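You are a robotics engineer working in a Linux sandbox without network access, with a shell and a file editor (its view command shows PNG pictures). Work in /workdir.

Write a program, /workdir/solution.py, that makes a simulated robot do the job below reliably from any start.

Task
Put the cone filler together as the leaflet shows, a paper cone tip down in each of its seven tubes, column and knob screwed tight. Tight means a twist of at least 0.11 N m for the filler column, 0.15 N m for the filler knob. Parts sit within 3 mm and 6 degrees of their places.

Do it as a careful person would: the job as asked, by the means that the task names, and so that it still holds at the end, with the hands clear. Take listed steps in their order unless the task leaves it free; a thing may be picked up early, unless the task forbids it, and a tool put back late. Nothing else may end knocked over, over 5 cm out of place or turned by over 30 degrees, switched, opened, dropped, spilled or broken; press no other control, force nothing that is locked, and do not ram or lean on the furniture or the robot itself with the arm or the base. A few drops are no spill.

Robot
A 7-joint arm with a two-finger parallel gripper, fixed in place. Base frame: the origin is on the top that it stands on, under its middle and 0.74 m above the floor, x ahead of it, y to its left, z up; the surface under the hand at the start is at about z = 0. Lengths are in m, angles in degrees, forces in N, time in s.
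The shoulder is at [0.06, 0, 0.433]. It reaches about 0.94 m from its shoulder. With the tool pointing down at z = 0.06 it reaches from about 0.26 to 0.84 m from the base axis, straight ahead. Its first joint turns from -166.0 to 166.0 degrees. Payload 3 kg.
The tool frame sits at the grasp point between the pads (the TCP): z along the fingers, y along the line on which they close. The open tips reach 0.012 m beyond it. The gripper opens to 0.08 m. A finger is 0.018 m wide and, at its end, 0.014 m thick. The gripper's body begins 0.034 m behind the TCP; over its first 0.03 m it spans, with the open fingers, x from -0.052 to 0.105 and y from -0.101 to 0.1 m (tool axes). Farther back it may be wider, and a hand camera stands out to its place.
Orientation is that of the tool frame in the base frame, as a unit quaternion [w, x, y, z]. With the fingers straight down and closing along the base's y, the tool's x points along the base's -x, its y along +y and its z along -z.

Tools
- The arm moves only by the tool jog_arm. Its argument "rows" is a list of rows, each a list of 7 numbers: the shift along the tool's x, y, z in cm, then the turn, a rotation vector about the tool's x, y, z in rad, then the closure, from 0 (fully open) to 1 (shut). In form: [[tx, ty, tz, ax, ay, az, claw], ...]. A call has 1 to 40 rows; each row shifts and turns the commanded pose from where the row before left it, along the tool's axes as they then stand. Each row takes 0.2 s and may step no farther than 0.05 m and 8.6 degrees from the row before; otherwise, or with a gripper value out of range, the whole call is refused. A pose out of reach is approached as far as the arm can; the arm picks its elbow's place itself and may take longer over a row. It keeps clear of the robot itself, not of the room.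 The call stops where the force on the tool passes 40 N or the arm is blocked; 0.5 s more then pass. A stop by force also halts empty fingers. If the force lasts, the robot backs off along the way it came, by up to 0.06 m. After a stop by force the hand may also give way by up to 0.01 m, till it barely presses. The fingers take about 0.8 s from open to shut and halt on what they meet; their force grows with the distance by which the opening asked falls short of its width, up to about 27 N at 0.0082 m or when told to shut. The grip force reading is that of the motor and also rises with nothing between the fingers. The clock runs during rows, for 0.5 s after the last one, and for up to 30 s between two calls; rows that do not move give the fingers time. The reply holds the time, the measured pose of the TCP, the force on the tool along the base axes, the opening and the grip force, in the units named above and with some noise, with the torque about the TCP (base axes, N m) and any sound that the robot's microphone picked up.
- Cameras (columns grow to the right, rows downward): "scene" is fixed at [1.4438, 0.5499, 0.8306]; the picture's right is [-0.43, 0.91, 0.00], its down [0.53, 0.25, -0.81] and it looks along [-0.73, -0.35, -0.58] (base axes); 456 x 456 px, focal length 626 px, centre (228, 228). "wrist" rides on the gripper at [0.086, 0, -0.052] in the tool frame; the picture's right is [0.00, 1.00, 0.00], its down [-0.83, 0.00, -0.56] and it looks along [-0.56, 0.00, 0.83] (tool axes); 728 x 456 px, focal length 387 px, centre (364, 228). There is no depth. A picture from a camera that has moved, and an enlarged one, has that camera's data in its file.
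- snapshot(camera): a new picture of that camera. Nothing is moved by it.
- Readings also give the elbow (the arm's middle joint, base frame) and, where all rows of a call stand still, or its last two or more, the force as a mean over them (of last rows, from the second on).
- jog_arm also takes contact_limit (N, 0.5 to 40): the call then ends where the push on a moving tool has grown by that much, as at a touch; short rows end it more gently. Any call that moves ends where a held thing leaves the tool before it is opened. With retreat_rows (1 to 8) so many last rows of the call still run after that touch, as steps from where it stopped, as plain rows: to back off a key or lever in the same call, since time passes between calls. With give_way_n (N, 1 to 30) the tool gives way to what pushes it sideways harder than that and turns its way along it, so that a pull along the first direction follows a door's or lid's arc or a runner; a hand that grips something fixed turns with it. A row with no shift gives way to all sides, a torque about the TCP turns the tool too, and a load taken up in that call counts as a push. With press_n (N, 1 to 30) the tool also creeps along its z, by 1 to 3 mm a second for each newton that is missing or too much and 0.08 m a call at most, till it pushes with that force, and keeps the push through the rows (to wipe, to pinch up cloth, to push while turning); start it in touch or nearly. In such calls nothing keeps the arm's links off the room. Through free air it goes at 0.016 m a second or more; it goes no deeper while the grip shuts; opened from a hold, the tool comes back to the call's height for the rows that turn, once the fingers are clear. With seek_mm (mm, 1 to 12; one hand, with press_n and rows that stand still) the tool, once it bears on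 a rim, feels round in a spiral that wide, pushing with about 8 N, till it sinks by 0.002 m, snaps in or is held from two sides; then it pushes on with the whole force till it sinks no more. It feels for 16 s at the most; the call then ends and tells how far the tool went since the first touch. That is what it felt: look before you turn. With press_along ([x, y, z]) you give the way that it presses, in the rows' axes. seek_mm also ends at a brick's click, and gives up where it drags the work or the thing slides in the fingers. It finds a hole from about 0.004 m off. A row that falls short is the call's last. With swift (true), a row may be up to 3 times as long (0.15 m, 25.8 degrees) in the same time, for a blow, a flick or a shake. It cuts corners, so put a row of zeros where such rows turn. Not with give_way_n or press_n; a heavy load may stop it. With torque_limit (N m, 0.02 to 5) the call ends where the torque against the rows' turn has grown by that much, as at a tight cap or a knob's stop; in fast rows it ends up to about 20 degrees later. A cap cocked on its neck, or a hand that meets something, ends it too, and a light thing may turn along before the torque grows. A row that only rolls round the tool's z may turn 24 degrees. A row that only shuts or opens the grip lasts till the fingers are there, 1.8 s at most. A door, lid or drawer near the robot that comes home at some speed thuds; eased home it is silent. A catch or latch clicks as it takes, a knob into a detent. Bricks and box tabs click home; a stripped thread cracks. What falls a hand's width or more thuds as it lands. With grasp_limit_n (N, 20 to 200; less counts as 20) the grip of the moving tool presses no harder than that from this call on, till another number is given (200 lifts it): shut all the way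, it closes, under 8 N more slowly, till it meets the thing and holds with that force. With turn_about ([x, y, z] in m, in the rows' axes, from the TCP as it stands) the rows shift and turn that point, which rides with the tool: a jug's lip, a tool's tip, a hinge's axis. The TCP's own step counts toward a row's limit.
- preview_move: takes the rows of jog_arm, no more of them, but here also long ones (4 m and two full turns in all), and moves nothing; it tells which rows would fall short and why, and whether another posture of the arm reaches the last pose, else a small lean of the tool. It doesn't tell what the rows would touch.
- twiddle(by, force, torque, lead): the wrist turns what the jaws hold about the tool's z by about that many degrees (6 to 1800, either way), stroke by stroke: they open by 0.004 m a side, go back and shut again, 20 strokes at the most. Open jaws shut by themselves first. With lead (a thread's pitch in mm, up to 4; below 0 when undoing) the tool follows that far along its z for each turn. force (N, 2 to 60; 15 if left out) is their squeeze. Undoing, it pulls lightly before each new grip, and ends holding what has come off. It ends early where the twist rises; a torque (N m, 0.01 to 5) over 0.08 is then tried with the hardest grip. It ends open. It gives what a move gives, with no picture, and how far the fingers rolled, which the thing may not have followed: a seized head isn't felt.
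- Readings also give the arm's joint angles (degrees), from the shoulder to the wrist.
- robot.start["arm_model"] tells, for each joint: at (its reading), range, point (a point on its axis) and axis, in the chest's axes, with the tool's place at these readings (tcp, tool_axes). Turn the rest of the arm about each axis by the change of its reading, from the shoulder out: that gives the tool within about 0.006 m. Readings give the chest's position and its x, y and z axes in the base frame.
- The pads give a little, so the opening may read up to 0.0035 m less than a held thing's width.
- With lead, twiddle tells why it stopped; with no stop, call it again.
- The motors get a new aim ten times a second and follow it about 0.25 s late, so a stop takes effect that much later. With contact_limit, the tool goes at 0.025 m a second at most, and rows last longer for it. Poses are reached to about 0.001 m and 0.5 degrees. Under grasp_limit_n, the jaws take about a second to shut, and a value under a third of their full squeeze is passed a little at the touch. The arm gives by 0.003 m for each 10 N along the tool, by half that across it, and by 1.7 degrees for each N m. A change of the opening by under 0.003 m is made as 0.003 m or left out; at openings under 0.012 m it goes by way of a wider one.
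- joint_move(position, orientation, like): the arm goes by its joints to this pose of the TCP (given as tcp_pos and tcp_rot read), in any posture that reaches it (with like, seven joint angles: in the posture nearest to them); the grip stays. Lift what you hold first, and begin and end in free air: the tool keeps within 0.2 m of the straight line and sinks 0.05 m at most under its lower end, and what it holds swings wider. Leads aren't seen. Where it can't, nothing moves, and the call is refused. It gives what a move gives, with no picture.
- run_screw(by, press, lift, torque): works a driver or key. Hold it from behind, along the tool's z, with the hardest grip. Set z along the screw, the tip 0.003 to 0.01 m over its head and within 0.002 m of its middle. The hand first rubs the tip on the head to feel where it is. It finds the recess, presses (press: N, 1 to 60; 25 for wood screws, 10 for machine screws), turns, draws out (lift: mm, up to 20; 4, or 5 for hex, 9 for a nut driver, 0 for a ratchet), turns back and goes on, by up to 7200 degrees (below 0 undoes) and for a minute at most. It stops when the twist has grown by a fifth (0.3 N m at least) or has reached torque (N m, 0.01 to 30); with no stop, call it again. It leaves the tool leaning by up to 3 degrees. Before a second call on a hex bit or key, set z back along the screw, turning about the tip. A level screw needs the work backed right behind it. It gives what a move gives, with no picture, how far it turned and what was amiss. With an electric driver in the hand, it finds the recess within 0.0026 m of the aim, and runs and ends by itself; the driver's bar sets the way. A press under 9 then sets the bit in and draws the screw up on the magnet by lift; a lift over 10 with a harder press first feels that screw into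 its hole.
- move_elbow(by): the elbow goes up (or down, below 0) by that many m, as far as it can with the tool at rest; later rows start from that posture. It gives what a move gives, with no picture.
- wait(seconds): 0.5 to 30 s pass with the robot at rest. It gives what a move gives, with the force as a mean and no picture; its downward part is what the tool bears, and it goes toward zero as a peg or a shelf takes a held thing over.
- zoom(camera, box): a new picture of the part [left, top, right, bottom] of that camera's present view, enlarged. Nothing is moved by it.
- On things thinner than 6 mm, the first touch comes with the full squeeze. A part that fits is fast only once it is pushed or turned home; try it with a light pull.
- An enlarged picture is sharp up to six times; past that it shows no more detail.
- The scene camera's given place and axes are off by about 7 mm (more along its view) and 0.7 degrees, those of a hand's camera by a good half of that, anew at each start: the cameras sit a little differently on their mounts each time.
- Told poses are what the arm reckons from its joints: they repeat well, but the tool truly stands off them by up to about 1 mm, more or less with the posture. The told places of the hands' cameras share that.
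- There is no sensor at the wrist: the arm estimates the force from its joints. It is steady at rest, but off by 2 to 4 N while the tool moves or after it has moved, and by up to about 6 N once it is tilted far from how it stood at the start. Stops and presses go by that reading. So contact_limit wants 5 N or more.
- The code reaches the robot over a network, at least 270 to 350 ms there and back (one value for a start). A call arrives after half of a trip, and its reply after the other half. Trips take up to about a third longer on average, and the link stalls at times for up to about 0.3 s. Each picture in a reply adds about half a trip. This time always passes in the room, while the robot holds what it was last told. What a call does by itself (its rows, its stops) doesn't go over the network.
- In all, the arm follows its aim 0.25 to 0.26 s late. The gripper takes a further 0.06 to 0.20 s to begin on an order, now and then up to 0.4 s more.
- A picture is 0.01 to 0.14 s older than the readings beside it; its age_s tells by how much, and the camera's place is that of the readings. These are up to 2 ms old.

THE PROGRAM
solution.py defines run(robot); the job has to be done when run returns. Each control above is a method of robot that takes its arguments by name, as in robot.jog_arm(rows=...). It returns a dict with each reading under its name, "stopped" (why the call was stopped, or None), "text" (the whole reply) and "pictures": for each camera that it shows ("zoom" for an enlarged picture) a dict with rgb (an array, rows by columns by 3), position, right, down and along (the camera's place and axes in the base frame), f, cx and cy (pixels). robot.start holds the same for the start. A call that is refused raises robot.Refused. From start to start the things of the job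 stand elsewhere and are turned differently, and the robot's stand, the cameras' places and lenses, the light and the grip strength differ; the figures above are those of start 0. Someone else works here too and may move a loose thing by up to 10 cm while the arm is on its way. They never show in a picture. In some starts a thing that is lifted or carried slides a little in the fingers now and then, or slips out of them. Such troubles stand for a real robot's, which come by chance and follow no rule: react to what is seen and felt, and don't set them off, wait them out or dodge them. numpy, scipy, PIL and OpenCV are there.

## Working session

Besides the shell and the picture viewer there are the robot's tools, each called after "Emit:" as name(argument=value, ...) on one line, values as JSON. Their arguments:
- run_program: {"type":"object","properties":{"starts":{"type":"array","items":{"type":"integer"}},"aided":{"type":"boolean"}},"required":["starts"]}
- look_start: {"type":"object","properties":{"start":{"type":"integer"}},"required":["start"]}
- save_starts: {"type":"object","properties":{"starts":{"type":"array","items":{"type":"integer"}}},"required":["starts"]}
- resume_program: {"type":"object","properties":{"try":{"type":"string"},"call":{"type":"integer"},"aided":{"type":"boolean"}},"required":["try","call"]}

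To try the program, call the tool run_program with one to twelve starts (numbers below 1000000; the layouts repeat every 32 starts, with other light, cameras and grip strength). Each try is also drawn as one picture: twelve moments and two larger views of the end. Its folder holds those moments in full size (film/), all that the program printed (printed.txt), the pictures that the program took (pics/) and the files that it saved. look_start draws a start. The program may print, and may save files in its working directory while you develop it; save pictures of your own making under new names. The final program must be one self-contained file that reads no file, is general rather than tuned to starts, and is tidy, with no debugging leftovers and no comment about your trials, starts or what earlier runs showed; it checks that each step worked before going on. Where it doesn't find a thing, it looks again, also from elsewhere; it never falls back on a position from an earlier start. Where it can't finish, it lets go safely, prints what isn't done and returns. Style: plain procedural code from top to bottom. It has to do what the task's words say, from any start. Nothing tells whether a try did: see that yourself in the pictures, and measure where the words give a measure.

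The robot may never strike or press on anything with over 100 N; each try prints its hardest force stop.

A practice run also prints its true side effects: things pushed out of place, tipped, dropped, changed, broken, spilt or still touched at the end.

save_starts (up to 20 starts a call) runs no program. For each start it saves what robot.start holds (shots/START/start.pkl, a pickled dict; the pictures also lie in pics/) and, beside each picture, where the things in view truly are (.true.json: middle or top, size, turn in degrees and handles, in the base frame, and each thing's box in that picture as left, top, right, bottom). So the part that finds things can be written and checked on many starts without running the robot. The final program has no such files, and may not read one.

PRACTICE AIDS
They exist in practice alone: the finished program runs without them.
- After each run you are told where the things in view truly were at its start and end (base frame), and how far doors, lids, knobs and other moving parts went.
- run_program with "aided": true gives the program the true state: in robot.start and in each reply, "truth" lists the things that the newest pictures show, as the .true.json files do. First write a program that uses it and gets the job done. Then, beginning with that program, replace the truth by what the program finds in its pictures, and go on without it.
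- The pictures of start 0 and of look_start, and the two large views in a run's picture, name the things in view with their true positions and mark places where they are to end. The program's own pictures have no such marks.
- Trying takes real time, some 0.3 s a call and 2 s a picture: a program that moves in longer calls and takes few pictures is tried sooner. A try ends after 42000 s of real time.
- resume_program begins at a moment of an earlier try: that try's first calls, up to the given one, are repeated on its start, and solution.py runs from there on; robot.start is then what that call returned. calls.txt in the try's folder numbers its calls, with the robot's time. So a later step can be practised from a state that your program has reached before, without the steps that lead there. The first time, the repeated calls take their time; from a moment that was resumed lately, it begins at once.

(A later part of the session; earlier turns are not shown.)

```bash
cd /workdir; cat src/10_head.py src/20_shapes.py src/30_vision.py
```

```text
"""Puts the cone filler together: column, guide disc, tubes, cones, dish, knob."""
import contextlib
import itertools

import cv2
import numpy as np
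from scipy import ndimage
from scipy.optimize import least_squares
from scipy.spatial.transform import Rotation

UP = np.array([0.0, 0.0, 1.0])
LEVEL = np.eye(3)


class Trouble(Exception):
    """A step did not work out."""


def unit(v):
    return v / np.maximum(np.linalg.norm(v, axis=-1, keepdims=True), 1e-12)


def turn(vector):
    return Rotation.from_rotvec(vector).as_matrix()


def spin(degrees):
    return turn(UP * np.radians(degrees))


def flat(v):
    return np.asarray(v) * [1, 1, 0]


def gap(a, b):
    """Distance as seen from above."""
    return np.linalg.norm(flat(np.asarray(a) - b), axis=-1)


def bearing(v):
    return np.degrees(np.arctan2(v[1], v[0]))


def wrap(degrees, period=360.0):
    return (degrees + period / 2) % period - period / 2


# ---------------------------------------------------------------- the parts' shapes
# Every part is round. Its origin is the middle of its foot and its z is its axis. An outline is
# a table of edge points: place and tangent in a frame whose x faces the camera, and the offset
# of the hole that the point belongs to.

RING, PITCH = 0.043, 360 / 7
HOLES = np.array([spin(PITCH * k) @ [RING, 0, 0] for k in range(7)])
BASE_TOP = 0.022


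def circle(z, radius, count, arc=(0, 360), offset=(0, 0, 0)):
    a = np.radians(arc[0] + (np.arange(count) + 0.5) / count * (arc[1] - arc[0]))
    c, s, o = np.cos(a), np.sin(a), np.zeros(count)
    return np.c_[radius * c, radius * s, o + z, -s, c, o, np.tile(offset, (count, 1))]


def holes(z, radius, count, arc=(0, 360)):
    return np.vstack([circle(z, radius, count, arc, hole) for hole in HOLES])


def flanks(low, high, low_radius, high_radius, count):
    z, r, o = np.linspace(low, high, count), np.linspace(low_radius, high_radius, count), np.zeros(count)
    slope = (high_radius - low_radius) / (high - low)
    return np.vstack([np.c_[o, side * r, z, o, o + side * slope, o + 1, o, o, o] for side in (-1, 1)])


OUTLINE = {
    'base': np.vstack([circle(0.0208, 0.075, 40), holes(BASE_TOP, 0.0116, 12), holes(0.0202, 0.0101, 12)]),
    'disc': np.vstack([circle(0.004, 0.062, 24, (90, 270)), circle(0.0, 0.062, 16, (-80, 80)),
                       holes(0.0027, 0.0103, 6, (-75, 75)), holes(0.0, 0.0103, 6, (105, 255)),
                       circle(0.022, 0.0074, 12)]),
    'dish': np.vstack([circle(0.02, 0.0645, 24), circle(0.02, 0.06, 24), circle(0.026, 0.0043, 16),
                       circle(0.026, 0.015, 16), holes(0.010, 0.0091, 8), holes(0.008, 0.0071, 8)]),
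    'knob': np.vstack([circle(0.023, 0.0157, 30, (70, 290)), circle(0.025, 0.0137, 20),
                       circle(0.0, 0.011, 6, (-40, 40))]),
    'column': np.vstack([circle(0.13, 0.003, 12), circle(0.1288, 0.004, 8, (90, 270)),
                         flanks(0.099, 0.126, 0.004, 0.004, 8), flanks(0.045, 0.089, 0.007, 0.007, 12),
                         circle(0.093, 0.007, 8, (-70, 70)), circle(0.0942, 0.0058, 8, (-70, 70)),
                         circle(0.04, 0.0114, 10, (-100, 100)), circle(0.04, 0.007, 6, (-70, 70))]),
    'tube': np.vstack([circle(0.105, 0.0097, 28), circle(0.105, 0.0076, 12), circle(0.104, 0.0066, 12),
                       flanks(0.06, 0.1, 0.0097, 0.0097, 6)]),
    'cone': np.vstack([circle(0.109, 0.0055, 28), flanks(0.06, 0.103, 0.0046, 0.0059, 8)]),
}
# In the hand, slim parts show their whole length, with the floor of a tube and the filter of a cone.
HELD_OUTLINE = {
    **OUTLINE,
    'column': np.vstack([OUTLINE['column'], flanks(0.004, 0.036, 0.0119, 0.0119, 5),
                         circle(0.0, 0.0118, 10, (-70, 70)), circle(0.0115, 0.0118, 8, (-60, 60))]),
    'tube': np.vstack([circle(0.105, 0.0096, 28), circle(0.105, 0.0075, 20), flanks(0.012, 0.07, 0.0093, 0.0093, 7),
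                       circle(0.001, 0.0094, 16, (-70, 70)), circle(0.0097, 0.0093, 8, (-45, 45))]),
    'cone': np.vstack([circle(0.109, 0.0056, 32), flanks(0.003, 0.08, 0.0029, 0.0053, 12),
                       circle(0.0, 0.0029, 12, (-70, 70)), circle(0.026, 0.0037, 12, (-70, 70))]),
}
# Heights and radii along those parts that can lie on their side.
PROFILE = {'column': ([0, 0.04, 0.041, 0.093, 0.094, 0.13], [0.012, 0.012, 0.007, 0.007, 0.004, 0.004]),
           'tube': ([0, 0.105], [0.0094, 0.0094]), 'cone': ([0, 0.109], [0.0029, 0.0056]),
           'knob': ([0, 0.011, 0.012, 0.025], [0.011, 0.011, 0.0157, 0.0157])}
# How steeply their axes can then rise from the foot.
REST_SLOPES = {'column': (0,), 'tube': (0,), 'cone': (1.4,), 'knob': (21, 0)}
KNOB_ON_ITS_HEAD = np.vstack([circle(0.002, 0.0157, 16, (-75, 75)), circle(0.013, 0.0157, 10, (70, 130)),
                              circle(0.013, 0.0157, 10, (230, 290)), circle(0.025, 0.011, 24), circle(0.025, 0.005, 12)])

# ---------------------------------------------------------------- pictures

def make_view(picture, eye, axes, blind=()):
    """A picture with its camera and a field that holds the direction of its edges.

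    blind lists clouds of points: what lies behind them in the picture is left out.
    """
    smooth = cv2.GaussianBlur(np.sqrt(picture['rgb'].astype(np.float32) + 4), (0, 0), 0.9)
    gx, gy = cv2.Sobel(smooth, cv2.CV_32F, 1, 0) / 8, cv2.Sobel(smooth, cv2.CV_32F, 0, 1) / 8
    xx, yy, xy = (gx * gx).sum(2), (gy * gy).sum(2), (gx * gy).sum(2)
    grain = float(np.sqrt(np.percentile(xx + yy, 40)))
    field = np.dstack([xx - yy, 2 * xy]) / (xx + yy + (0.08 + 2.5 * grain) ** 2)[..., None]
    view = {'rgb': picture['rgb'], 'smooth': smooth, 'field': field.astype(np.float32), 'grain': grain,
            'eye': eye, 'axes': axes, 'f': picture['f'], 'cx': picture['cx'], 'cy': picture['cy'],
            'blind': blind, 'clear': np.pad(np.ones(np.array(xx.shape) - 4, np.float32), 2)}
    for cloud in blind:
        cv2.fillConvexPoly(view['clear'], cv2.convexHull(np.clip(project(view, cloud), -9000, 9000).astype(np.int32)), 0)
    return view


def told_axes(picture):
    return Rotation.from_matrix(np.array([picture['right'], picture['down'], picture['along']]).T).as_matrix()


def project(view, points):
    local = (points - view['eye']) @ view['axes']
    return local[..., :2] / np.maximum(local[..., 2:], 1e-3) * view['f'] + [view['cx'] - 0.5, view['cy'] - 0.5]


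def sample(image, pixels):
    pixels = np.clip(pixels, -10, 10000).astype(np.float32)
    return cv2.remap(image, pixels[..., 0], pixels[..., 1], cv2.INTER_LINEAR, borderMode=cv2.BORDER_REPLICATE)


def inside(view, pixels):
    return sample(view['clear'], pixels).reshape(pixels.shape[:-1]) > 0.99


def trace(view, outline, places, frame):
    """Pixels and edge normals of an outline, for the part standing at each of these places."""
    axis = frame[:, 2]
    front = view['eye'] - places
    front = front - np.outer(front @ axis, axis)
    facing = np.stack([unit(front), np.cross(axis, unit(front)), np.broadcast_to(axis, front.shape)], 1)
    sine = np.minimum(abs(outline[:, 1] * outline[:, 5]) / (np.linalg.norm(front, axis=1)[:, None] + 1e-9), 0.6)
    widened = outline[:, :3] * np.stack([1 + 0 * sine, (1 - sine ** 2) ** -0.5, 1 + 0 * sine], -1)
    points = places[:, None] + widened @ facing + outline[:, 6:] @ frame.T
    pixels = project(view, points)
    tangents = unit(project(view, points + outline[:, 3:6] @ facing * 1e-4) - pixels)
    return pixels, tangents[..., ::-1] * [1, -1]


def match(views, outline, places, frame=LEVEL):
    """How well the pictures' edges agree with the outline at each place: about 0 (not) to 1."""
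    places = np.atleast_2d(places)
    total, weight = np.zeros(len(places)), np.zeros(len(places))
    for view in views:
        for first in range(0, len(places), 4000):
            batch = slice(first, first + 4000)
            pixels, n = trace(view, outline, places[batch], frame)
            field, seen = sample(view['field'], pixels), inside(view, pixels)
            agree = field[..., 0] * (n[..., 0] ** 2 - n[..., 1] ** 2) + field[..., 1] * 2 * n[..., 0] * n[..., 1]
            total[batch] += (agree * seen).mean(1)
            weight[batch] += seen.mean(1)
    return total / np.maximum(weight, 0.6 * len(views))


def grid(middle, reach, step):
    ticks = np.arange(-round(reach / step), round(reach / step) + 1) * step
    x, y = np.meshgrid(ticks, ticks, indexing='ij')
    return np.stack([x, y, 0 * x], -1) + middle


def search(views, outline, places, frame=LEVEL):
    """The best of these places, with the best turn of a ring of holes: score, place, frame."""
    places, in_hole = places.reshape(-1, 3), outline[:, 6:].any(1)
    best = (-1.0, places[0], frame)
    if in_hole.any():
        places = places[np.argsort(-match(views, outline[~in_hole], places, frame))[:60]]
    for angle in np.arange(0, PITCH, PITCH / 17) if in_hole.any() else [0]:
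        scores = match(views, outline, places, frame @ spin(angle))
        if scores.max() > best[0]:
            best = (scores.max(), places[scores.argmax()], frame @ spin(angle))
    return best


def nearest_edges(view, pixels, normals, reach):
    """For each pixel, the strongest edge nearby along its normal, and whether there is one."""
    steps = np.arange(-reach - 1, reach + 1.01, 0.5)
    profile = sample(view['smooth'], pixels[:, None] + normals[:, None] * steps[:, None])
    slope, steps = np.linalg.norm(profile[:, 2:] - profile[:, :-2], axis=2), steps[1:-1]
    slope = ndimage.gaussian_filter1d(slope, 1.0, axis=1, mode='nearest')
    middle = slope[:, 1:-1]
    peak = (middle >= slope[:, :-2]) & (middle > slope[:, 2:]) & (middle > 0.05 + 1.5 * view['grain'])
    merit = np.where(peak, np.sqrt(middle) * np.exp(-(steps[1:-1] / reach) ** 2), 0)
    rows, k = np.arange(len(pixels)), merit.argmax(1) + 1
    a, b, c = slope[rows, k - 1], slope[rows, k], slope[rows, k + 1]
    shift = steps[k] + np.clip(0.25 * (a - c) / np.minimum(a - 2 * b + c, -1e-6), -0.25, 0.25)
    return pixels + normals * shift[:, None], (merit.max(1) > 0) & inside(view, pixels)


def fit_edges(scene, guess, spread, reaches=(4, 2.5, 1.5, 1.5)):
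    """Adjusts numbers until the outlines that scene(numbers) lists lie on the pictures' edges.

    scene gives (view, outline, place, frame) entries; spread is how far off each guess may be.
    Returns the numbers and the share of the outlines' points that found their edge.
    """
    guess, spread = np.array(guess, float), np.array(spread, float)

    def traces(scaled):
        return [(view, *(part[0] for part in trace(view, outline, place[None], frame)))
                for view, outline, place, frame in scene(guess + scaled * spread)]

    def misses(scaled):
        return np.concatenate([((pixels - edge) * normals).sum(1)[found] for (_, pixels, _), (normals, edge, found)
                               in zip(traces(scaled), targets)])

    def tempered(scaled):
        miss = misses(scaled) * 3 / reach
        return np.r_[np.sign(miss) * np.sqrt(np.log1p(miss ** 2)) * reach / 3, scaled * 0.5]

    scaled = np.zeros(len(guess))
    for reach in reaches:
        targets = [(normals, *nearest_edges(view, pixels, normals, reach)) for view, pixels, normals in traces(scaled)]
        scaled = least_squares(tempered, scaled, max_nfev=12).x
    shown = sum(inside(view, pixels).sum() for view, pixels, _ in traces(scaled))
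    return guess + scaled * spread, (abs(misses(scaled)) < 1.0).sum() / max(shown, 1)


def refine(views, outline, place, frame=LEVEL, height_spread=3e-4):
    """A part's place and its turn about the upright, from a near guess: share of edges found, place, frame."""
    numbers, share = fit_edges(lambda v: [(view, outline, v[:3], spin(v[3]) @ frame) for view in views],
                               [*place, 0], [0.003, 0.003, height_spread, 3])
    return share, numbers[:3], spin(numbers[3]) @ frame


def shrink(view, place, grain):
    """The view reduced so that a pixel spans about this length at the place."""
    scale = np.linalg.norm(place - view['eye']) / view['f'] / grain
    if scale > 0.85:
        return view
    rgb = cv2.resize(view['rgb'], None, fx=scale, fy=scale, interpolation=cv2.INTER_AREA)
    lens = {name: view[name] * scale for name in ('f', 'cx', 'cy')}
    return make_view({'rgb': rgb, **lens}, view['eye'], view['axes'], view['blind'])


def locate(views, outline, guess, reach, height_spread=3e-4):
    """Finds an upright part within reach of a guess: score, place, frame."""
    grain = 0.001 if abs(outline[:, :2]).max() > 0.03 else 0.0005
    coarse = [shrink(view, guess + UP * outline[:, 2].max(), grain) for view in views]
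    _, place, frame = search(coarse, outline, grid(guess, reach, 1.5 * grain))
    _, place, frame = refine(coarse, outline, place, frame, height_spread)
    _, place, frame = refine(views, outline, place, frame, height_spread)
    return match(coarse, outline, place, frame)[0], place, frame
```

```bash
cd /workdir; cat src/40_arm.py src/45_room.py src/50_motion.py
```

```text
# ---------------------------------------------------------------- the arm
# A stance is [x, y, z, heading, lean]: the hand camera faces the heading, and a lean turns the
# hand about the jaws' line so that the camera rises.

SHOULDER = np.array([0.06, 0.0, 0.433])
UPPER_ARM, ELBOW, FOREARM, WRIST, HAND = 0.316, 0.0825, 0.384, 0.088, 0.207
JOINT_RANGE = np.array([[-164, 164], [-99, 99], [-164, 164], [6, 174], [-164, 164], [-33, 179], [-209, 119]])
CAMERA_PLACE = np.array([0.086, 0.0, -0.052])
CAMERA_AXES = turn([0, np.radians(-34.25), 0]) @ spin(90)


def tip(degrees):
    return turn([0, np.radians(degrees), 0])


def tool_axes(stance):
    return spin(stance[3]) @ tip(180 + stance[4])


def stance_of(place, axes):
    return np.array([*place, bearing(axes[:, 1]) - 90, np.degrees(np.arctan2(axes[2, 0], -axes[2, 2]))])


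def forward(q):
    """The tool's place and axes at these joint angles."""
    upper = spin(q[0]) @ tip(q[1]) @ spin(q[2])
    fore = upper @ tip(q[3])
    hand = fore @ spin(q[4]) @ tip(q[5])
    place = SHOULDER + upper @ [ELBOW, 0, UPPER_ARM] + fore @ [-ELBOW, 0, FOREARM] + hand @ [-WRIST, 0, HAND]
    return place, hand @ spin(q[6])


def postures(stance):
    """The joint angles that reach a stance, and how awkward each set of them is."""
    def dot(a, b):
        return (a * b).sum(-1)

    def angle(axis, a, b):
        return np.arctan2(dot(axis, np.cross(a, b)), dot(a, b))

    x, y, z = tool_axes(stance).T
    q7, bend, side = (a.ravel() for a in np.meshgrid(np.radians(np.arange(-204, 115, 3)), [-1, 1], [-1, 1]))
    offset = np.outer(np.sin(q7), y) - np.outer(np.cos(q7), x)
    wrist = stance[:3] - HAND * z - WRIST * offset - SHOULDER
    first, second = np.hypot(UPPER_ARM, ELBOW), np.hypot(FOREARM, ELBOW)
    with np.errstate(invalid='ignore'):
        q4 = np.arccos((dot(wrist, wrist) - first ** 2 - second ** 2) / (2 * first * second))
        q4 += np.arctan2(ELBOW, UPPER_ARM) + np.arctan2(ELBOW, FOREARM)
        along = UPPER_ARM * np.cos(q4) + ELBOW * np.sin(q4) + FOREARM
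        q6 = np.arctan2(dot(wrist, offset), wrist @ z) + bend * np.arccos(along / np.hypot(wrist @ z, dot(wrist, offset)))
        fore = np.outer(np.cos(q6), z) + np.sin(q6)[:, None] * offset
        hinge = unit(np.cross(wrist, fore))
        upper = np.cos(q4)[:, None] * fore - np.sin(q4)[:, None] * np.cross(hinge, fore)
        q1 = np.arctan2(side * upper[:, 1], side * upper[:, 0])
        q3 = angle(upper, np.c_[-np.sin(q1), np.cos(q1), 0 * q1], hinge)
        q5 = angle(fore, hinge, np.cross(offset, z))
        q = np.degrees(np.c_[q1, side * np.arccos(upper[:, 2]), q3, q4, q5, q6, q7])
    room = np.minimum(q - JOINT_RANGE[:, 0], JOINT_RANGE[:, 1] - q)
    fine = (room > 1.5).all(1) & (gap(wrist, 0) > 0.15) & (upper[:, 2] > 0.02)
    strain = ((hinge[:, 2] / 0.5) ** 2 + (q[:, 2] / 90) ** 2 + (q[:, 4] / 55) ** 2 + np.exp(-room / 4).sum(1) * 3
              + np.exp((34 - q[:, 3]) / 6) + np.exp((q[:, 3] - 167) / 2.5) + np.exp((0.17 - gap(wrist, 0)) / 0.015))
    return q[fine], strain[fine]


def least_strain(stance):
    return postures(stance)[1].min(initial=np.inf)


def raised(stance, height):
    return stance + [0, 0, height, 0, 0]


def descents(stance, depth):
    """The postures at a stance, and how awkwardly the arm sinks by a depth from each: left to itself, it moves its joints least."""
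    q, cost = postures(stance)
    now, count = q, round(depth / 0.02)
    for sunk in np.linspace(0, depth, count + 1)[1:]:
        after, strain = postures(raised(stance, -sunk))
        if len(after):
            jumps = (((after[:, None] - now) / 15) ** 2).sum(2)
            now, cost = after[jumps.argmin(0)], cost + jumps.min(0) + strain[jumps.argmin(0)] / count
    return q, cost


def route(stances, start, depth):
    """The smoothest run of postures through stances, fit to sink on from the last: its cost, and the joint angles."""
    layers = [(np.array([start], float), np.zeros(1)), *map(postures, stances[1:-1]), descents(stances[-1], depth)]
    if not all(len(q) for q, _ in layers):
        return np.inf, None
    cost, links = layers[0][1], []
    for (before, _), (after, strain) in zip(layers, layers[1:]):
        total = cost + (((after[:, None] - before) / 20) ** 2).sum(2)
        links.append(total.argmin(1))
        cost = total.min(1) + (strain + (after[:, 2] / 45) ** 2) * (3 if after is layers[-1][0] else 0.3)
    chosen = [cost.argmin()]
    for link in links[::-1]:
        chosen.append(link[chosen[-1]])
    return cost.min(), np.array([q[k] for (q, _), k in zip(layers, chosen[::-1])])


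def between(a, b):
    count = max(1, int(np.ceil(max(np.linalg.norm((b - a)[:3]) / 0.04, abs(b - a)[3:].max() / 15))))
    return list(np.linspace(a, b, count + 1)[1:])


def way_up(stance, height):
    """Stances that lead straight up, and toward easier reach only where the arm needs it."""
    path = [np.array(stance, float)]
    while path[-1][2] < height - 0.005:
        step = path[-1].copy()
        step[2] = min(height, step[2] + 0.03)
        outward = flat(step[:3] - SHOULDER)
        allowed = max(4, least_strain(path[-1]) - 0.5)
        for _ in range(8):
            if least_strain(step) <= allowed:
                break
            step[:3] += 0.01 * unit(outward) * np.sign(0.5 - np.linalg.norm(outward))
        path.append(step)
    return path


# ---------------------------------------------------------------- room for the hand

# Radius and height of the cylinders that make up each part, and of the holder round a slim one.
BULK = {'base': [(0.075, BASE_TOP)], 'disc': [(0.062, 0.004), (0.015, 0.022)],
        'dish': [(0.0645, 0.02), (0.015, 0.026)], 'knob': [(0.016, 0.025)],
        'column': [(0.012, 0.04), (0.007, 0.093), (0.004, 0.13)], 'tube': [(0.0095, 0.105)], 'cone': [(0.006, 0.109)]}
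HOLDER = (0.04, 0.028)
# Opposite corners of the plate that the robot stands on.
STAND = np.array([[-0.2, -0.14, -0.02], [0.15, 0.196, 0.1]])
SLIM, SCREWED = ('column', 'tube', 'cone'), ('column', 'knob')
# Boxes in the tool's frame, as least and most x, y (mirrored) and z.
HAND_BOXES = np.array([[[-0.024, 0, -0.05], [0.024, 0.102, -0.034]], [[-0.033, 0, -0.11], [0.033, 0.102, -0.045]],
                       [[-0.053, 0, -0.11], [0, 0.024, -0.034]], [[0, 0, -0.11], [0.11, 0.065, -0.036]],
                       [[-0.06, 0, -0.26], [0.06, 0.06, -0.1]]])
FINGER_BOXES = np.array([[[-0.009, 0, -0.004], [0.009, 0.015, 0.012]], [[-0.0105, 0, -0.034], [0.0105, 0.026, -0.004]]])


def pillar(place, radius, top):
    """Points on an upright cylinder that reaches from the table to a height."""
    rings = [(z, radius) for z in np.arange(top, 0, -0.012)] + [(top, r) for r in np.arange(radius - 0.012, 0, -0.012)]
    return np.vstack([circle(z, r, max(8, int(r * 700)))[:, :3] for z, r in rings]) + flat(place)


def robot_stand():
    x, y, z = np.meshgrid(*(np.linspace(low, high, count) for low, high, count in zip(*STAND, (26, 25, 4))))
    return np.vstack([np.c_[x.ravel(), y.ravel(), z.ravel()], pillar(SHOULDER, 0.075, 0.5)])


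def is_lying(part):
    return part['frame'][2, 2] < 0.5


def footprint(part):
    """The upright cylinders that take in a part: middle, radius and top of each."""
    bulk = BULK[part['kind']]
    if is_lying(part):
        return [(part['place'] + part['frame'][:, 2] * along, bulk[0][0], 2 * bulk[0][0])
                for along in np.arange(0.005, bulk[-1][1], 0.01)]
    return [(part['place'], radius, part['place'][2] + height) for radius, height in bulk]


def holder(part):
    """The cylinder that takes in the rack round a part, if it stands in one."""
    return [(part['place'], *HOLDER)] if part['kind'] in SLIM and part['state'] == 'loose' else []


def obstacles(job, but=()):
    """Points on all that stands about, but for some parts."""
    cylinders = [cylinder for part in job['parts'] for cylinder in holder(part)]
    for part in job['parts']:
        if part['state'] != 'held' and not any(part is other for other in but):
            cylinders += footprint(part)
    return np.vstack([job['fixed'], *(pillar(*cylinder) for cylinder in cylinders)])


def around(points, place):
    return points[gap(points, place) < 0.3]


def box_gap(points, boxes):
    beyond = np.maximum(boxes[:, None, 0] - points, points - boxes[:, None, 1])
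    return (np.linalg.norm(np.maximum(beyond, 0), axis=2) + np.minimum(beyond.max(2), 0)).min(initial=1.0)


def hand_room(place, axes, opening, points):
    """How far the hand's body, and how far the fingers, are from the points and the table."""
    local = (points - place) @ axes
    local[:, 1] = abs(local[:, 1])
    lowest = place[2] + (HAND_BOXES * axes[2]).min(1).sum(1).min()
    return min(box_gap(local, HAND_BOXES), lowest), box_gap(local, FINGER_BOXES + [0, opening / 2, 0])


def crowding(stance, opening, points):
    """A cost that soars as the hand, the fingers or the wrist come near the points or the table."""
    q, strain = postures(stance)
    if not len(q):
        return np.inf
    axes, roll = tool_axes(stance), np.radians(q[strain.argmin(), 6])
    wrist = stance[:3] + axes @ [WRIST * np.cos(roll), -WRIST * np.sin(roll), -HAND]
    hand, fingers = hand_room(stance[:3], axes, opening, points)
    hand = min(hand, wrist[2] - 0.075, np.linalg.norm(points - wrist, axis=1).min(initial=1.0) - 0.075)
    return strain.min() + sum(3 * np.exp(-room / 0.012) + 30 * np.exp(-room / 0.002) for room in (hand, fingers))


def leeway(job, place, axes, points):
    """How far the hand at a pose, with what it holds, is from the points."""
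    points = points[np.linalg.norm(points - place, axis=1) < 0.25]
    room = min(hand_room(place, axes, job['reply']['gripper_width'], points))
    if job['held']:
        foot, frame = held_pose(job, (place, axes))
        local, bulk = (points - foot) @ frame, BULK[job['held']['kind']]
        beyond = np.maximum([gap(local, 0) - bulk[0][0], np.maximum(-local[:, 2], local[:, 2] - bulk[-1][1])], 0)
        room = min(room, np.hypot(*beyond).min(initial=1.0))
    return room


def held_pose(job, tool=None):
    """Place and frame of the part in the hand."""
    place, axes = tool or (job['place'], job['axes'])
    return place + axes @ job['held']['offset'], axes @ job['held']['turn']


# ---------------------------------------------------------------- moving
# The job's state is one dict: the robot, its last readings, its aim, and all that was found.

CRUISE_HEIGHT = 0.185


def take_readings(job, reply, aim=None):
    """Notes a reply. The aim is kept where the arm got there, else it is where the arm is."""
    w, x, y, z = reply['tcp_rot']
    job['reply'] = reply
    job['place'], job['axes'] = np.array(reply['tcp_pos'], float), Rotation.from_quat([x, y, z, w]).as_matrix()
    arrived = (aim is not None and not reply['stopped'] and np.linalg.norm(aim[0] - job['place']) < 0.003
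               and Rotation.from_matrix(aim[1].T @ job['axes']).magnitude() < 0.03)
    job['aim'] = aim if arrived else (job['place'], job['axes'])
    if job['held'] and ('left the tool' in str(reply['stopped']) or reply['gripper_width'] < 0.002):
        lose(job, job['held'], 'slipped out of the fingers')
    return arrived


def forget(job, part):
    job['parts'] = [other for other in job['parts'] if other is not part]


def lose(job, part, how):
    """Strikes a part off the list and reports what became of it."""
    job['held'] = None
    forget(job, part)
    raise Trouble(f"the {part['kind']} {how}")


def move(job, place, axes=None, step=0.03, **options):
    """Goes straight to a pose; tells whether it got there."""
    start, start_axes = job['aim']
    axes = start_axes if axes is None else axes
    twist = Rotation.from_matrix(start_axes.T @ axes).as_rotvec()
    count = int(np.clip(np.ceil(max(np.linalg.norm(place - start) / step, np.linalg.norm(twist) / 0.13)), 1, 40))
    rows = [[*((start_axes @ turn(twist * k / count)).T @ (place - start) * 100 / count), *(twist / count), job['claw']]
            for k in range(count)]
    return take_readings(job, job['robot'].jog_arm(rows=np.array(rows).tolist(), **options), (np.array(place), axes))


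def rise(job, height):
    return move(job, job['aim'][0] + UP * height, step=0.015)


def set_jaws(job, opening, **options):
    """Drives the jaws to an opening; returns the one that they reached."""
    job['claw'] = float(np.clip(1 - opening / 0.08, 0, 1))
    take_readings(job, job['robot'].jog_arm(rows=[[0] * 6 + [job['claw']]], **options), job['aim'])
    return job['reply']['gripper_width']


def way_to(job, goal, height, depth, points):
    """Stances and joint angles up to a height (or higher, to clear the points), across, and down to the goal."""
    start, best = stance_of(*job['aim']), (np.inf, None, None)
    near = start[3] + wrap(goal[3] - start[3])
    for extra in (0, 0.05, 0.1, 0.16):
        if best[0] < extra * 200:
            break
        up = way_up(start, height + extra)
        for heading in (near, near - np.copysign(360, near - start[3])):
            down = way_up([*goal[:3], heading, goal[4]], height + extra)[::-1]
            middle = (up[-1] + down[0]) / 2
            outward = flat(middle[:3] - SHOULDER)
            middle[:3] += unit(outward) * max(0, 0.42 - np.linalg.norm(outward))
            for across in (between(up[-1], down[0]), between(up[-1], middle) + between(middle, down[0])):
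                path = up + across + down[1:]
                cost, q = route(path, job['reply']['joint angles'], depth)
                cost += extra * 200
                if cost < best[0]:
                    rooms = np.array([leeway(job, s[:3], tool_axes(s), points) for s in path])
                    cost += (100 * np.exp(-np.maximum(rooms[1:-1], -0.01) / 0.006)).sum()
                if cost < best[0]:
                    best = (cost, path, q)
    log('way', round(best[0], 1), best[1] and round(max(s[2] for s in best[1]), 3), best[1] and mm(min(leeway(job, s[:3], tool_axes(s), points) for s in best[1])))
    return best[1:]


def follow(job, path, joints, points):
    """Runs along a route by joint moves, each as long as stays close to it or well clear of the points."""
    def is_safe(a, b):
        for k in range(a + 1, b):
            place, axes = forward(joints[a] + (k - a) / (b - a) * (joints[b] - joints[a]))
            end = place + 0.1 * axes[:, 2]
            line = np.array([s[:3] + 0.1 * tool_axes(s)[:, 2] for s in np.linspace(path[k - 1], path[k + 1], 9)])
            astray = np.linalg.norm(line - end, axis=1).min()
            if astray > 0.006 and (astray > 0.08 or end[2] < line[:, 2].min() - 0.015 or place[2] < CRUISE_HEIGHT - 0.02
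                                   or leeway(job, place, axes, points) < 0.02):
                return False
        return True

    at, farthest = 0, len(path) - 1
    while at < len(path) - 1:
        to = next(k for k in range(farthest, at, -1) if is_safe(at, k))
        place, axes = path[to][:3], tool_axes(path[to])
        try:
            reply = job['robot'].joint_move(position=place.tolist(), like=joints[to].tolist(),
                                            orientation=np.roll(Rotation.from_matrix(axes).as_quat(), 1).tolist())
            arrived = take_readings(job, reply, (place, axes))
        except job['robot'].Refused:
            if to > at + 1:
                farthest = (at + to) // 2
                continue
            arrived = move(job, place, axes)
        if not arrived or abs(joints[to] - job['reply']['joint angles']).max() > 40:
            return arrived and to == len(path) - 1
        at, farthest = to, len(path) - 1
    return True


def travel(job, goal, height=None, depth=0.0):
    """Goes by way of a height to a stance, ready to sink on by a depth; tells whether it got there.

    If the arm leaves the plan, there is a new one. If it meets something, that stance and those like it are barred.
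    """
    if height is None:
        height = CRUISE_HEIGHT + (np.linalg.norm(job['held']['offset']) if job['held'] else 0.015)
    points = obstacles(job)
    for _ in range(2 if least_strain(goal) < np.inf else 0):
        if any(gap(goal[:3], other[:3]) < 0.03 and abs(wrap(goal[3] - other[3])) < 45 for other in job['barred']):
            break
        path, joints = way_to(job, goal, height, depth, points)
        if path is None or follow(job, path, joints, points):
            return path is not None
        if job['reply']['stopped']:
            job['barred'].append(goal)
    return False


def camera_pose(place, axes, mount):
    """Where the hand camera is; mount is its shift and turn from the told seat."""
    return place + axes @ (CAMERA_PLACE + mount[:3]), axes @ turn(mount[3:]) @ CAMERA_AXES


def facing(target, heading, lean, distance):
    """The stance in which the hand camera has the target in its middle."""
    axes = tool_axes([0, 0, 0, heading, lean])
    return np.array([*(target - axes @ (CAMERA_AXES[:, 2] * distance + CAMERA_PLACE)), heading, lean])


def look(job, at=None, enlarge=1.0):
    """A hand camera view, enlarged about a point if one is given. It is blind behind the fingers."""
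    if at is None:
        picture = job['robot'].snapshot(camera='wrist')['pictures']['wrist']
    else:
        lens = job['robot'].start['pictures']['wrist']
        half = np.array([lens['cx'], lens['cy']])
        eye, axes = camera_pose(job['place'], job['axes'], job['mount'])
        middle = project({**lens, 'eye': eye, 'axes': axes}, at)
        middle = np.clip(middle, half / enlarge, 2 * half - half / enlarge)
        box = np.r_[middle - half / enlarge, middle + half / enlarge]
        picture = job['robot'].zoom(camera='wrist', box=box.tolist())['pictures']['zoom']
    place, axes = job['place'], told_axes(picture) @ CAMERA_AXES.T
    corners = np.array([corner for box in FINGER_BOXES for corner in itertools.product(*box.T)])
    corners[:, 1] += job['reply']['gripper_width'] / 2 + 0.001
    fingers = [place + (corners * [1, side, 1]) @ axes.T for side in (-1, 1)]
    return {**make_view(picture, *camera_pose(place, axes, job['mount']), fingers), 'tool': (place, axes)}


def past_held(job, view):
    """The view, also blind behind the part in the hand."""
    if not job['held']:
        return view
    foot, frame = held_pose(job, view['tool'])
    bulk = BULK[job['held']['kind']]
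    hull = np.vstack([circle(z, radius + 0.001, 24)[:, :3] for radius, top in bulk for z in (0, top)])
    return {**view, **make_view(view, view['eye'], view['axes'], view['blind'] + [foot + hull @ frame.T])}
```

```bash
cd /workdir; cat src/60_survey.py src/70_work.py
```

```text
# ---------------------------------------------------------------- finding things

# For each part: the colour that gives it away, at which height and over which radius, the share
# of that patch which must show it, and the height at which the part's foot starts out.
LOOKS = {'base': ('yellow', 0.022, 0.07, 0.5, 0.0), 'disc': ('black', 0.004, 0.06, 0.35, 0.0),
         'dish': ('green', 0.015, 0.06, 0.5, 0.0), 'knob': ('black', 0.02, 0.012, 0.5, 0.0),
         'column': ('yellow', 0.015, 0.028, 0.3, 0.01), 'tube': ('yellow', 0.022, 0.02, 0.2, 0.006),
         'cone': ('yellow', 0.022, 0.02, 0.2, 0.006)}
TABLE_TINT = np.float32([1.27, 1.0, 0.93])
ON_BARE_TABLE, ON_A_RACK = ('table', 0.0, 0.02, 0.3, 0.0), ('yellow', 0.026, 0.02, 0.2, 0.026)


def remount(view, mount):
    eye, axes = camera_pose(*view['tool'], mount)
    return {**view, 'eye': eye, 'axes': axes}


def solve_mount(views, base):
    """The hand camera's true seat, from views of the base taken all round the tool's axis."""
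    def misses(numbers):
        mount = numbers[:6] * spread
        seen = [remount(view, mount) for view, _ in sights]
        return np.concatenate([(view['eye'] + view['axes'] @ local - [*numbers[6:], 0]) / local[2] * [500, 500, 300]
                               for view, (_, local) in zip(seen, sights)] + [numbers[:6]])

    spread, mount = np.array([0.003] * 3 + [0.006] * 3), np.zeros(6)
    for reach in (0.02, 0.004):
        sights = []
        for view in (remount(view, mount) for view in views):
            score, place, _ = locate([view], OUTLINE['base'], base, reach, 0.005)
            if score > 0.55:
                sights.append((view, (place - view['eye']) @ view['axes']))
        if len(sights) < 6:
            return None
        fit = least_squares(misses, [0] * 6 + [*base[:2]], loss='soft_l1', f_scale=2)
        mount, base = fit.x[:6] * spread, np.array([*fit.x[6:], 0])
        if abs(fit.fun).max() > 12:
            return None
    return mount, base


def without_cast(rgb):
    """A picture with its colour cast taken out, as judged by the table: the pinkest large thing in it."""
    smooth = cv2.GaussianBlur(rgb, (0, 0), 1).astype(np.float32) + 4
    some = smooth[::4, ::4].reshape(-1, 3)
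    tints = some / some[:, 1:2]
    pink = tints[:, 0] * tints[:, 2] * (tints[:, 0] < 1.7) * (some[:, 0] > 0.4 * np.percentile(some[:, 0], 70))
    return smooth * TABLE_TINT / np.median(tints[pink > np.percentile(pink, 90) - 0.05], 0)


def colour_mask(view, colour):
    """Where the picture shows the table, yellow (as the base and wood are), green or black."""
    r, g, b = np.moveaxis(without_cast(view['rgb']), -1, 0)
    light = np.percentile(np.maximum(r, g), 70)
    table = (r > 1.12 * g) & (r - g > 1.15 * (g - b)) & (r > 0.25 * light)
    masks = {'table': table, 'green': g > 1.15 * r,
             'yellow': (b < 0.7 * g) & (g > 0.58 * r) & (g < 1.05 * r) & ~table,
             'black': (np.maximum(np.maximum(r, g), b) < 0.5 * light) & (r < 1.25 * g)}
    return masks[colour].astype(np.float32)


def colour_share(views, colour, cells):
    """For each cell, the share of the views in which it shows this colour."""
    total, count = 0, 1e-6
    for view in views:
        pixels = project(view, cells)
        seen = inside(view, pixels)
        total, count = total + sample(colour_mask(view, colour), pixels) * seen, count + seen
    return total / count


def round_patch(radius, step):
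    patch = (gap(grid(0, radius, step), 0) <= radius).astype(np.float32)
    return patch / patch.sum()


def spot(views, kind, middle, reach, count=1, looks=None):
    """The likeliest places of such parts, upright, about a middle: a list of score, place, frame."""
    colour, height, radius, least, foot = looks or LOOKS[kind]
    outline, cells = OUTLINE[kind], grid(flat(middle), reach, 0.004)
    share = cv2.filter2D(colour_share(views, colour, cells + UP * height), -1, round_patch(radius, 0.004))
    if foot:
        share *= cv2.filter2D(colour_share(views, 'table', cells), -1, round_patch(0.016, 0.004)) < 0.35
    places = (cells[share > least][:, None] + grid(UP * foot, 0.0013, 0.0013).reshape(-1, 3)).reshape(-1, 3)
    coarse = [shrink(view, middle, 0.001) for view in views]
    scores, found = match(coarse, outline[~outline[:, 6:].any(1)][::2], places), []
    while len(found) < count + 3 and len(places):
        best = places[scores.argmax()]
        found.append(search(coarse, outline, grid(best, 0.002, 0.0007)))
        apart = gap(places, best) > 0.022
        places, scores = places[apart], scores[apart]
    if kind == 'cone':
        found = [entry for entry in found if search(views, OUTLINE['tube'], grid(entry[1], 0.003, 0.001))[0] < entry[0] - 0.1]
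    return sorted(found, key=lambda entry: -entry[0])


def lying_pose(kind, middle, heading, slope):
    """Place and frame of a part that lies on the table with its top toward a heading."""
    heights, radii = np.array(PROFILE[kind])
    frame = spin(heading) @ tip(90 - slope)
    return flat(middle - frame[:, 2] * heights[-1] / 2) - UP * (radii * frame[2, 0] + heights * frame[2, 2]).min(), frame


def middle_of(part):
    return part['place'] + part['frame'][:, 2] * BULK[part['kind']][-1][1] / 2


def hidden_patch(kind, heading, slope, ray, step):
    """What a lying part hides of the level plane at half its height, seen along a ray, on a grid about its middle."""
    heights, radii = PROFILE[kind]
    size, (place, frame) = round(0.08 / step), lying_pose(kind, np.zeros(3), heading, slope)
    rings = [place - UP * max(radii) + circle(z, r, 24)[:, :3] @ frame.T for z, r in zip(heights, radii)]
    patch = np.zeros((8 * size + 4, 8 * size + 4), np.uint8)
    for points in map(np.vstack, zip(rings, rings[1:])):
        pixels = (points - np.outer(points[:, 2] / ray[2], ray))[:, 1::-1] / step * 4 + 4 * size + 2
        cv2.fillConvexPoly(patch, cv2.convexHull(pixels.astype(np.int32)), 255)
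    return cv2.resize(patch, None, fx=0.25, fy=0.25, interpolation=cv2.INTER_AREA) / 255


def spot_lying(views, kind, middle, reach, step, headings, count=1):
    """Where such parts lie, by their shape with bare table on both sides: a list of score, place, frame.

    The foot of a tube or a cone is its darker end.
    """
    cells = grid(flat(middle) + UP * max(PROFILE[kind][1]), reach + 0.08, step)
    bare = colour_share(views, 'table', cells).astype(np.float32)
    merit, angles = np.full(bare.shape, -1.0), np.zeros((*bare.shape, 2))
    for heading, slope in itertools.product(headings, REST_SLOPES[kind]):
        on = np.mean([hidden_patch(kind, heading, slope, view['eye'] - middle, step) for view in views], 0)
        beside = cv2.dilate(on, (round_patch(0.004, step) > 0).astype(np.uint8)) - on
        sides = [beside * (grid(0, 0.08, step) @ spin(heading)[:, 1] * side > 0) for side in (-1, 1)]
        left, right = (cv2.filter2D(bare, -1, side / side.sum() - on / on.sum()) for side in sides)
        score = (np.minimum(left, right) + (left + right) / 2) / 2
        angles[score > merit], merit = (heading, slope), np.maximum(merit, score)
    merit[gap(cells, middle) > reach], found = -1, []
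    for _ in range(count):
        k = np.unravel_index(merit.argmax(), merit.shape)
        poses = [lying_pose(kind, cells[k], *(angles[k] + [flip, 0])) for flip in ((0,) if kind in SCREWED else (0, 180))]
        feet = [flat(place + np.outer([0.004, 0.006, 0.008], frame[:, 2])) + UP * 1.8 * PROFILE[kind][1][0] for place, frame in poses]
        shades = [sum(sample(view['smooth'], project(view, foot)[None]).sum() for view in views) for foot in feet]
        found.append((merit[k], *poses[np.argmin(shades)]))
        merit[gap(cells, cells[k]) < 0.035] = -1
    return found


def pin_down(views, part, reach):
    """Finds a part within reach of where it was: score, place, frame."""
    if part['frame'][2, 2] < -0.5:
        score, place, _ = locate(views, KNOB_ON_ITS_HEAD, flat(part['place']), reach, 2e-5)
        return score, *lying_pose('knob', place, bearing(place - SHOULDER), -89)
    if is_lying(part):
        headings = bearing(part['frame'][:, 2]) + (np.arange(-10, 10.1, 0.5) if part['kind'] in SLIM else np.arange(0, 360, 5))
        return spot_lying(views, part['kind'], middle_of(part), reach, 0.0007, headings)[0]
    return locate(views, OUTLINE[part['kind']], part['place'], reach, 2e-5)


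def depth_behind(mask):
    """For each cell of a square grid, over how many cells the mask covers the line to it from the grid's middle."""
    middle = (len(mask) - 1) / 2
    offsets = np.indices(mask.shape) - middle
    hits = [ndimage.map_coordinates(mask, middle + offsets * share, order=0) for share in np.linspace(0, 1, 100)]
    return np.mean(hits, 0) * np.hypot(*offsets)


def map_table(views, middle, parts):
    """Points on whatever else covers the table, and the roomiest bare spots near the filler.

    Wood is as high as the racks. All else is taken to rise like the leaflet, from the edge that faces the filler.
    """
    cells, square = grid(flat(middle), 0.6, 0.01), np.ones((3, 3))
    bare = ndimage.binary_opening(colour_share(views, 'table', cells) > 0.1, square)
    if not bare.any():
        raise Trouble('the table was not made out')
    corners = cv2.convexHull(np.argwhere(bare)[:, ::-1].astype(np.int32))
    covered = (cv2.fillConvexPoly(np.zeros(bare.shape, np.uint8), corners, 1) > 0) & ~bare
    covered &= ((cells < STAND[0]) | (cells > STAND[1])).any(2)
    room = ndimage.distance_transform_edt(bare) * 0.01
    for place, radius, _ in (cylinder for part in parts if part['state'] != 'held' for cylinder in footprint(part) + holder(part)):
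        covered &= gap(cells, place) > radius + 0.015
        room = np.minimum(room, gap(cells, place) - radius)
    covered, wood = ndimage.binary_opening(covered, square), colour_share(views, 'yellow', cells + UP * HOLDER[1]) > 0.6
    depth = depth_behind(ndimage.binary_opening(covered & ~wood, square)) * 0.01
    heights = covered * np.where(wood, HOLDER[1], np.clip(2 * depth, HOLDER[1], 0.28))
    merit = np.minimum(room, 0.09) - np.maximum(abs(gap(cells, SHOULDER) - 0.5) - 0.14, 0) - gap(cells, middle) / 20
    merit[(gap(cells, middle) > 0.22) | (depth > 0.03)], spots = -1, []
    for _ in range(6):
        spots.append(cells[np.unravel_index(merit.argmax(), merit.shape)])
        merit[gap(cells, spots[-1]) < 0.04] = -1
    return (cells + heights[..., None] * UP)[covered], spots


# ---------------------------------------------------------------- looking the table over
# A part is 'loose' where it was laid out, a 'stray' anywhere else, 'held', or 'set' in the filler.

STEPS = [('column', None), ('disc', None), *(('tube', k) for k in range(7)), *(('cone', k) for k in range(7)),
         ('dish', None), ('knob', None)]
COUNT = {'disc': 1, 'dish': 1, 'tube': 7, 'cone': 7, 'knob': 1, 'column': 1}
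# Height of each part's foot in the finished filler, and of the mouth that it has to find.
SEAT = {'base': 0.0, 'column': BASE_TOP, 'disc': 0.062, 'tube': 0.01, 'cone': 0.0145, 'dish': 0.116, 'knob': 0.142}
MOUTH = {'column': 0.034, 'disc': 0.152, 'tube': 0.066, 'cone': 0.115, 'dish': 0.152, 'knob': 0.152}
# The least score of a part from afar, from close by, and in the filler.
LIKELY = {'disc': 0.6, 'dish': 0.55, 'tube': 0.42, 'cone': 0.42, 'knob': 0.7, 'column': 0.35}
SURE = {'disc': 0.5, 'dish': 0.5, 'tube': 0.45, 'cone': 0.55, 'knob': 0.7, 'column': 0.45}
IN_PLACE = {'disc': 0.6, 'dish': 0.55, 'tube': 0.5, 'cone': 0.77, 'knob': 0.6, 'column': 0.42}


def least_score(part):
    return (0.38 if part['kind'] in SLIM else 0.6) if is_lying(part) else SURE[part['kind']]


def parts_of(job, kind, state):
    return [part for part in job['parts'] if part['kind'] == kind and part['state'] == state]


def missing(job, kind):
    return COUNT[kind] - sum(part['kind'] == kind for part in job['parts'])


def part_in(job, kind, hole=None):
    return next((part for part in parts_of(job, kind, 'set') if part['hole'] == hole), None)


def is_set(job, kind, hole=None):
    return part_in(job, kind, hole) is not None


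def seat_of(job, kind, hole):
    base = job['base']
    return base['place'] + UP * SEAT[kind] + (0 if hole is None else base['frame'] @ HOLES[hole])


def lifted(outline, height):
    return outline + np.r_[0, 0, height, np.zeros(6)]


def overviews(job, middle):
    """Views from high above that cover the table about a middle; other ones after each setback."""
    out, swing, views = unit(flat(middle - SHOULDER)), (0, 25, -25)[job['setbacks'] % 3], []
    for ahead, aside, heading, lean in ((0.2, 0.08, 0, 15), (0.02, -0.08, 0, 28), (0.02, 0.1, 180, 34), (-0.12, -0.05, 180, 18)):
        target = flat(middle) + ahead * out + aside * np.cross(UP, out)
        if any(travel(job, facing(target, bearing(out) + heading + angle, lean, 0.58), 0.33) for angle in (swing, 0)):
            views.append(past_held(job, look(job)))
    if not views:
        raise Trouble('the table could not be looked over')
    return views


def closer_views(job, target, distance, enlarge=1.0, count=2):
    """Views of a target from well apart, as far as the arm can take them."""
    points, radial, views, taken = obstacles(job), bearing(target - SHOULDER), [], []
    stances = [facing(target, radial + heading, lean, distance) for heading in range(-180, 180, 20) for lean in (10, 20, 35)]
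    costs = [crowding(s, 0.08, around(points, s[:3])) + s[4] / 6 for s in stances]
    for stance in (stances[k] for k in np.argsort(costs) if costs[k] < 25):
        if len(views) < count and all(abs(wrap(stance[3] - other)) > 50 for other in taken) and travel(job, stance):
            views.append(past_held(job, look(job, target, enlarge)))
            taken.append(stance[3])
    return views


def calibrate(job, base):
    """Circles over the base to learn how the hand camera sits; returns the views."""
    views, radial = [], bearing(base - SHOULDER)
    for height, enlarge, headings in ((0.125, 1.0, (180, 90, 0, -90)), (0.23, 1.7, (-90, 0, 90, 180))):
        for heading in headings:
            if travel(job, np.array([*base[:2], height, radial + heading, 0]), height if views else 0.28):
                views.append(look(job, base + UP * BASE_TOP, enlarge))
    solved = solve_mount(views, base)
    if solved is None:
        raise Trouble('the hand camera could not be calibrated')
    job['mount'] = solved[0]
    return [remount(view, job['mount']) for view in views]


def find_base(job, views):
    """Finds the bare base and calibrates the hand camera on it; returns the close views."""
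    found = sorted((entry for view in views for entry in spot([view], 'base', SHOULDER, 0.75)), key=lambda entry: -entry[0])
    if not found or found[0][0] < 0.5:
        raise Trouble('the base was not found')
    close = calibrate(job, found[0][1])
    _, place, frame = locate(close, OUTLINE['base'], found[0][1], 0.025)
    job['base'] = {'kind': 'base', 'place': place, 'frame': frame, 'state': 'set', 'hole': None}
    job['parts'] = [job['base']]
    return close


def follow_filler(job, views, guess):
    """Finds the filler near a guess and, if it has moved, moves its parts along."""
    base = job['base']
    outlines = [OUTLINE['base']] + [lifted(OUTLINE['disc'], SEAT['disc'])] * is_set(job, 'disc')
    if is_set(job, 'dish'):
        outlines = [OUTLINE['base'][:40], lifted(OUTLINE['dish'], SEAT['dish'])]
    elif len(parts_of(job, 'tube', 'set')) > 3:
        outlines = [outline[:40] for outline in outlines] + [holes(MOUTH['cone'], 0.0097, 12)]
    score, place, frame = locate(views, np.vstack(outlines), guess, 0.012)
    angle = wrap(bearing(frame[:, 0]) - bearing(base['frame'][:, 0]), PITCH)
    log('filler', round(score, 2), mm(place - base['place']), round(angle, 1))
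    if score < 0.25:
        raise Trouble('the filler was not found')
    if gap(place, base['place']) > 0.0015 or abs(angle) > 1.5:
        base.update(place=flat(place) + UP * base['place'][2], frame=spin(angle) @ base['frame'])
        for part in (part for part in job['parts'] if part['state'] == 'set'):
            part['place'] = seat_of(job, part['kind'], part['hole'])


def review_filler(job, guess):
    """Looks what is in the filler: the tubes and cones until they are covered, and the part that is due."""
    views = closer_views(job, flat(guess) + UP * 0.08, 0.3, 1.5, 3)
    if len(views) < 2:
        raise Trouble('the filler could not be looked at')
    follow_filler(job, views, guess)
    if not job['covered']:
        job['parts'] = [part for part in job['parts'] if part['state'] != 'set' or part['hole'] is None]
    for k, (kind, hole) in enumerate(STEPS):
        due = (is_set(job, 'tube', hole) if kind == 'cone' else is_set(job, 'disc') if kind == 'tube'
               else all(is_set(job, *step) for step in STEPS[:k]))
        if due and not is_set(job, kind, hole) and missing(job, kind):
            seat, coarse = seat_of(job, kind, hole), [shrink(view, guess + UP * 0.12, 0.0005) for view in views]
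            if kind == 'cone':
                seat = flat(part_in(job, 'tube', hole)['place']) + UP * seat[2]
            places = np.array([grid(seat + UP * height, 0.0035, 0.0005) for height in np.arange(-0.012, 0.045, 0.001)])
            score, place, frame = search(coarse, OUTLINE[kind][:28 if kind == 'cone' else None], places)
            log('review', kind, hole, round(score, 2), mm(place - seat))
            if score > IN_PLACE[kind] and place[2] > seat[2] - 0.005:
                seated = place[2] < seat[2] + 0.005 or kind in SCREWED
                job['parts'].append({'kind': kind, 'place': place, 'frame': frame, 'hole': hole,
                                     'state': 'set' if seated else 'stray'})


def is_apart(job, place, margin):
    return all(gap(place, middle) > radius + margin for part in job['parts'] if part['state'] != 'held'
               for middle, radius, _ in footprint(part))


def is_walled_off(job, place):
    """Whether a place lies on or behind something tall, as seen from the filler."""
    tall = job['fixed'][job['fixed'][:, 2] > 0.11]
    return gap(np.linspace(job['base']['place'], place, 30)[:, None], tall).min() < 0.02


def note_loose(job, views, kind, middle, reach, least):
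    """Lists anew those parts of a kind that stand about loose."""
    job['parts'] = [part for part in job['parts'] if part['kind'] != kind or part['state'] != 'loose']
    count = missing(job, kind)
    if count:
        found = spot(views, kind, middle, reach, count + (10 if kind == 'cone' else 3))
        found = [entry for entry in found if is_apart(job, entry[1], 0.02)]
        log(kind, [round(float(e[0]), 2) for e in found], [mm(e[1]) for e in found[:count]])
        job['parts'] += [{'kind': kind, 'place': place, 'frame': frame, 'state': 'loose'}
                         for score, place, frame in found[:count] if score > least]


def check_stray(job, guess):
    """Lists a part that a closer look finds near a guess. From afar, a knob looks much the same whichever way up it is."""
    close = closer_views(job, middle_of(guess), 0.28, 1.3)
    poses = [(guess['place'], guess['frame'])]
    if guess['kind'] == 'knob':
        poses = [lying_pose('knob', middle_of(guess), 0, slope) for slope in (90, -90, 0)]
    for place, frame in poses if close else []:
        part = {'kind': guess['kind'], 'place': place, 'frame': frame, 'state': 'stray'}
        score, part['place'], part['frame'] = pin_down(close, part, 0.02)
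        log('stray', part['kind'], round(float(score), 2), mm(middle_of(part)), is_lying(part) and round(bearing(part['frame'][:, 2])))
        if score > least_score(part) and is_apart(job, middle_of(part), 0):
            job['parts'].append(part)
            return


def note_strays(job, views, kind):
    """Looks for small parts that lie on the bare table, or stand on it or on a rack."""
    middle = job['base']['place']
    found = [entry for looks in (ON_BARE_TABLE, ON_A_RACK) for entry in spot(views, kind, middle, 0.5, 10, looks)
             if is_apart(job, entry[1], 0.003)]
    found += spot_lying(views, kind, middle, 0.5, 0.002, np.arange(0, 360, 4 if kind in SLIM else 30), 5)
    found = [entry for entry in found if not is_walled_off(job, entry[1])]
    for score, place, frame in sorted(found, key=lambda entry: -entry[0])[:5]:
        guess = {'kind': kind, 'place': place, 'frame': frame}
        known = any(gap(middle_of(guess), middle_of(other)) < 0.008 + 0.02 * is_lying(guess)
                    for other in job['parts'] if other['state'] == 'stray')
        if missing(job, kind) and score > 0.33 and not known:
            check_stray(job, guess)


def rack_of(job, kind):
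    """A list with the middle of those parts of a kind that stand together, if any do."""
    places = np.array([part['place'] for part in parts_of(job, kind, 'loose')])
    return [places[gap(places, places[0]) < 0.14].mean(0)] if len(places) else []


def take_stock(job, views, more):
    """Lists the parts on the table and the clutter, with a closer look at the racks."""
    def chart():
        clutter, job['spots'] = map_table([*views, *more], job['base']['place'], job['parts'])
        job['fixed'] = np.vstack([clutter, robot_stand()])

    for kind in COUNT:
        note_loose(job, views, kind, job['base']['place'], 0.5, LIKELY[kind])
    chart()
    for kind, known in job['racks'].items():
        for rack in known + rack_of(job, kind) if missing(job, kind) or rack_of(job, kind) else []:
            close = closer_views(job, rack + UP * 0.07, 0.33)
            if close:
                note_loose(job, close, kind, rack, 0.2, LIKELY[kind] + 0.1)
            if rack_of(job, kind):
                job['racks'][kind] = rack_of(job, kind)
                break
    for knob in parts_of(job, 'knob', 'loose') if job['setbacks'] else []:
        forget(job, knob)
        check_stray(job, knob)
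    for kind in PROFILE:
        if missing(job, kind):
            note_strays(job, views, kind)
    chart()


def survey(job):
    """Finds the filler, what is in it, and all else."""
    picture = job['robot'].snapshot(camera='scene')['pictures']['scene']
    scene = make_view(picture, np.array(picture['position'], float), told_axes(picture))
    if job['base']:
        views, close = overviews(job, job['base']['place']), []
        coarse = [shrink(view, job['base']['place'], 0.002) for view in views]
        job['parts'] = [part for part in job['parts'] if part['state'] in ('set', 'held')]
        review_filler(job, search(coarse, OUTLINE['base'][:40], grid(job['base']['place'], 0.14, 0.002))[1])
    else:
        found = spot([scene], 'base', SHOULDER, 0.75)
        views = overviews(job, found[0][1] if found else job['place'])
        close = find_base(job, views)
        views = [remount(view, job['mount']) for view in views]
    take_stock(job, views, [*close, scene])
```

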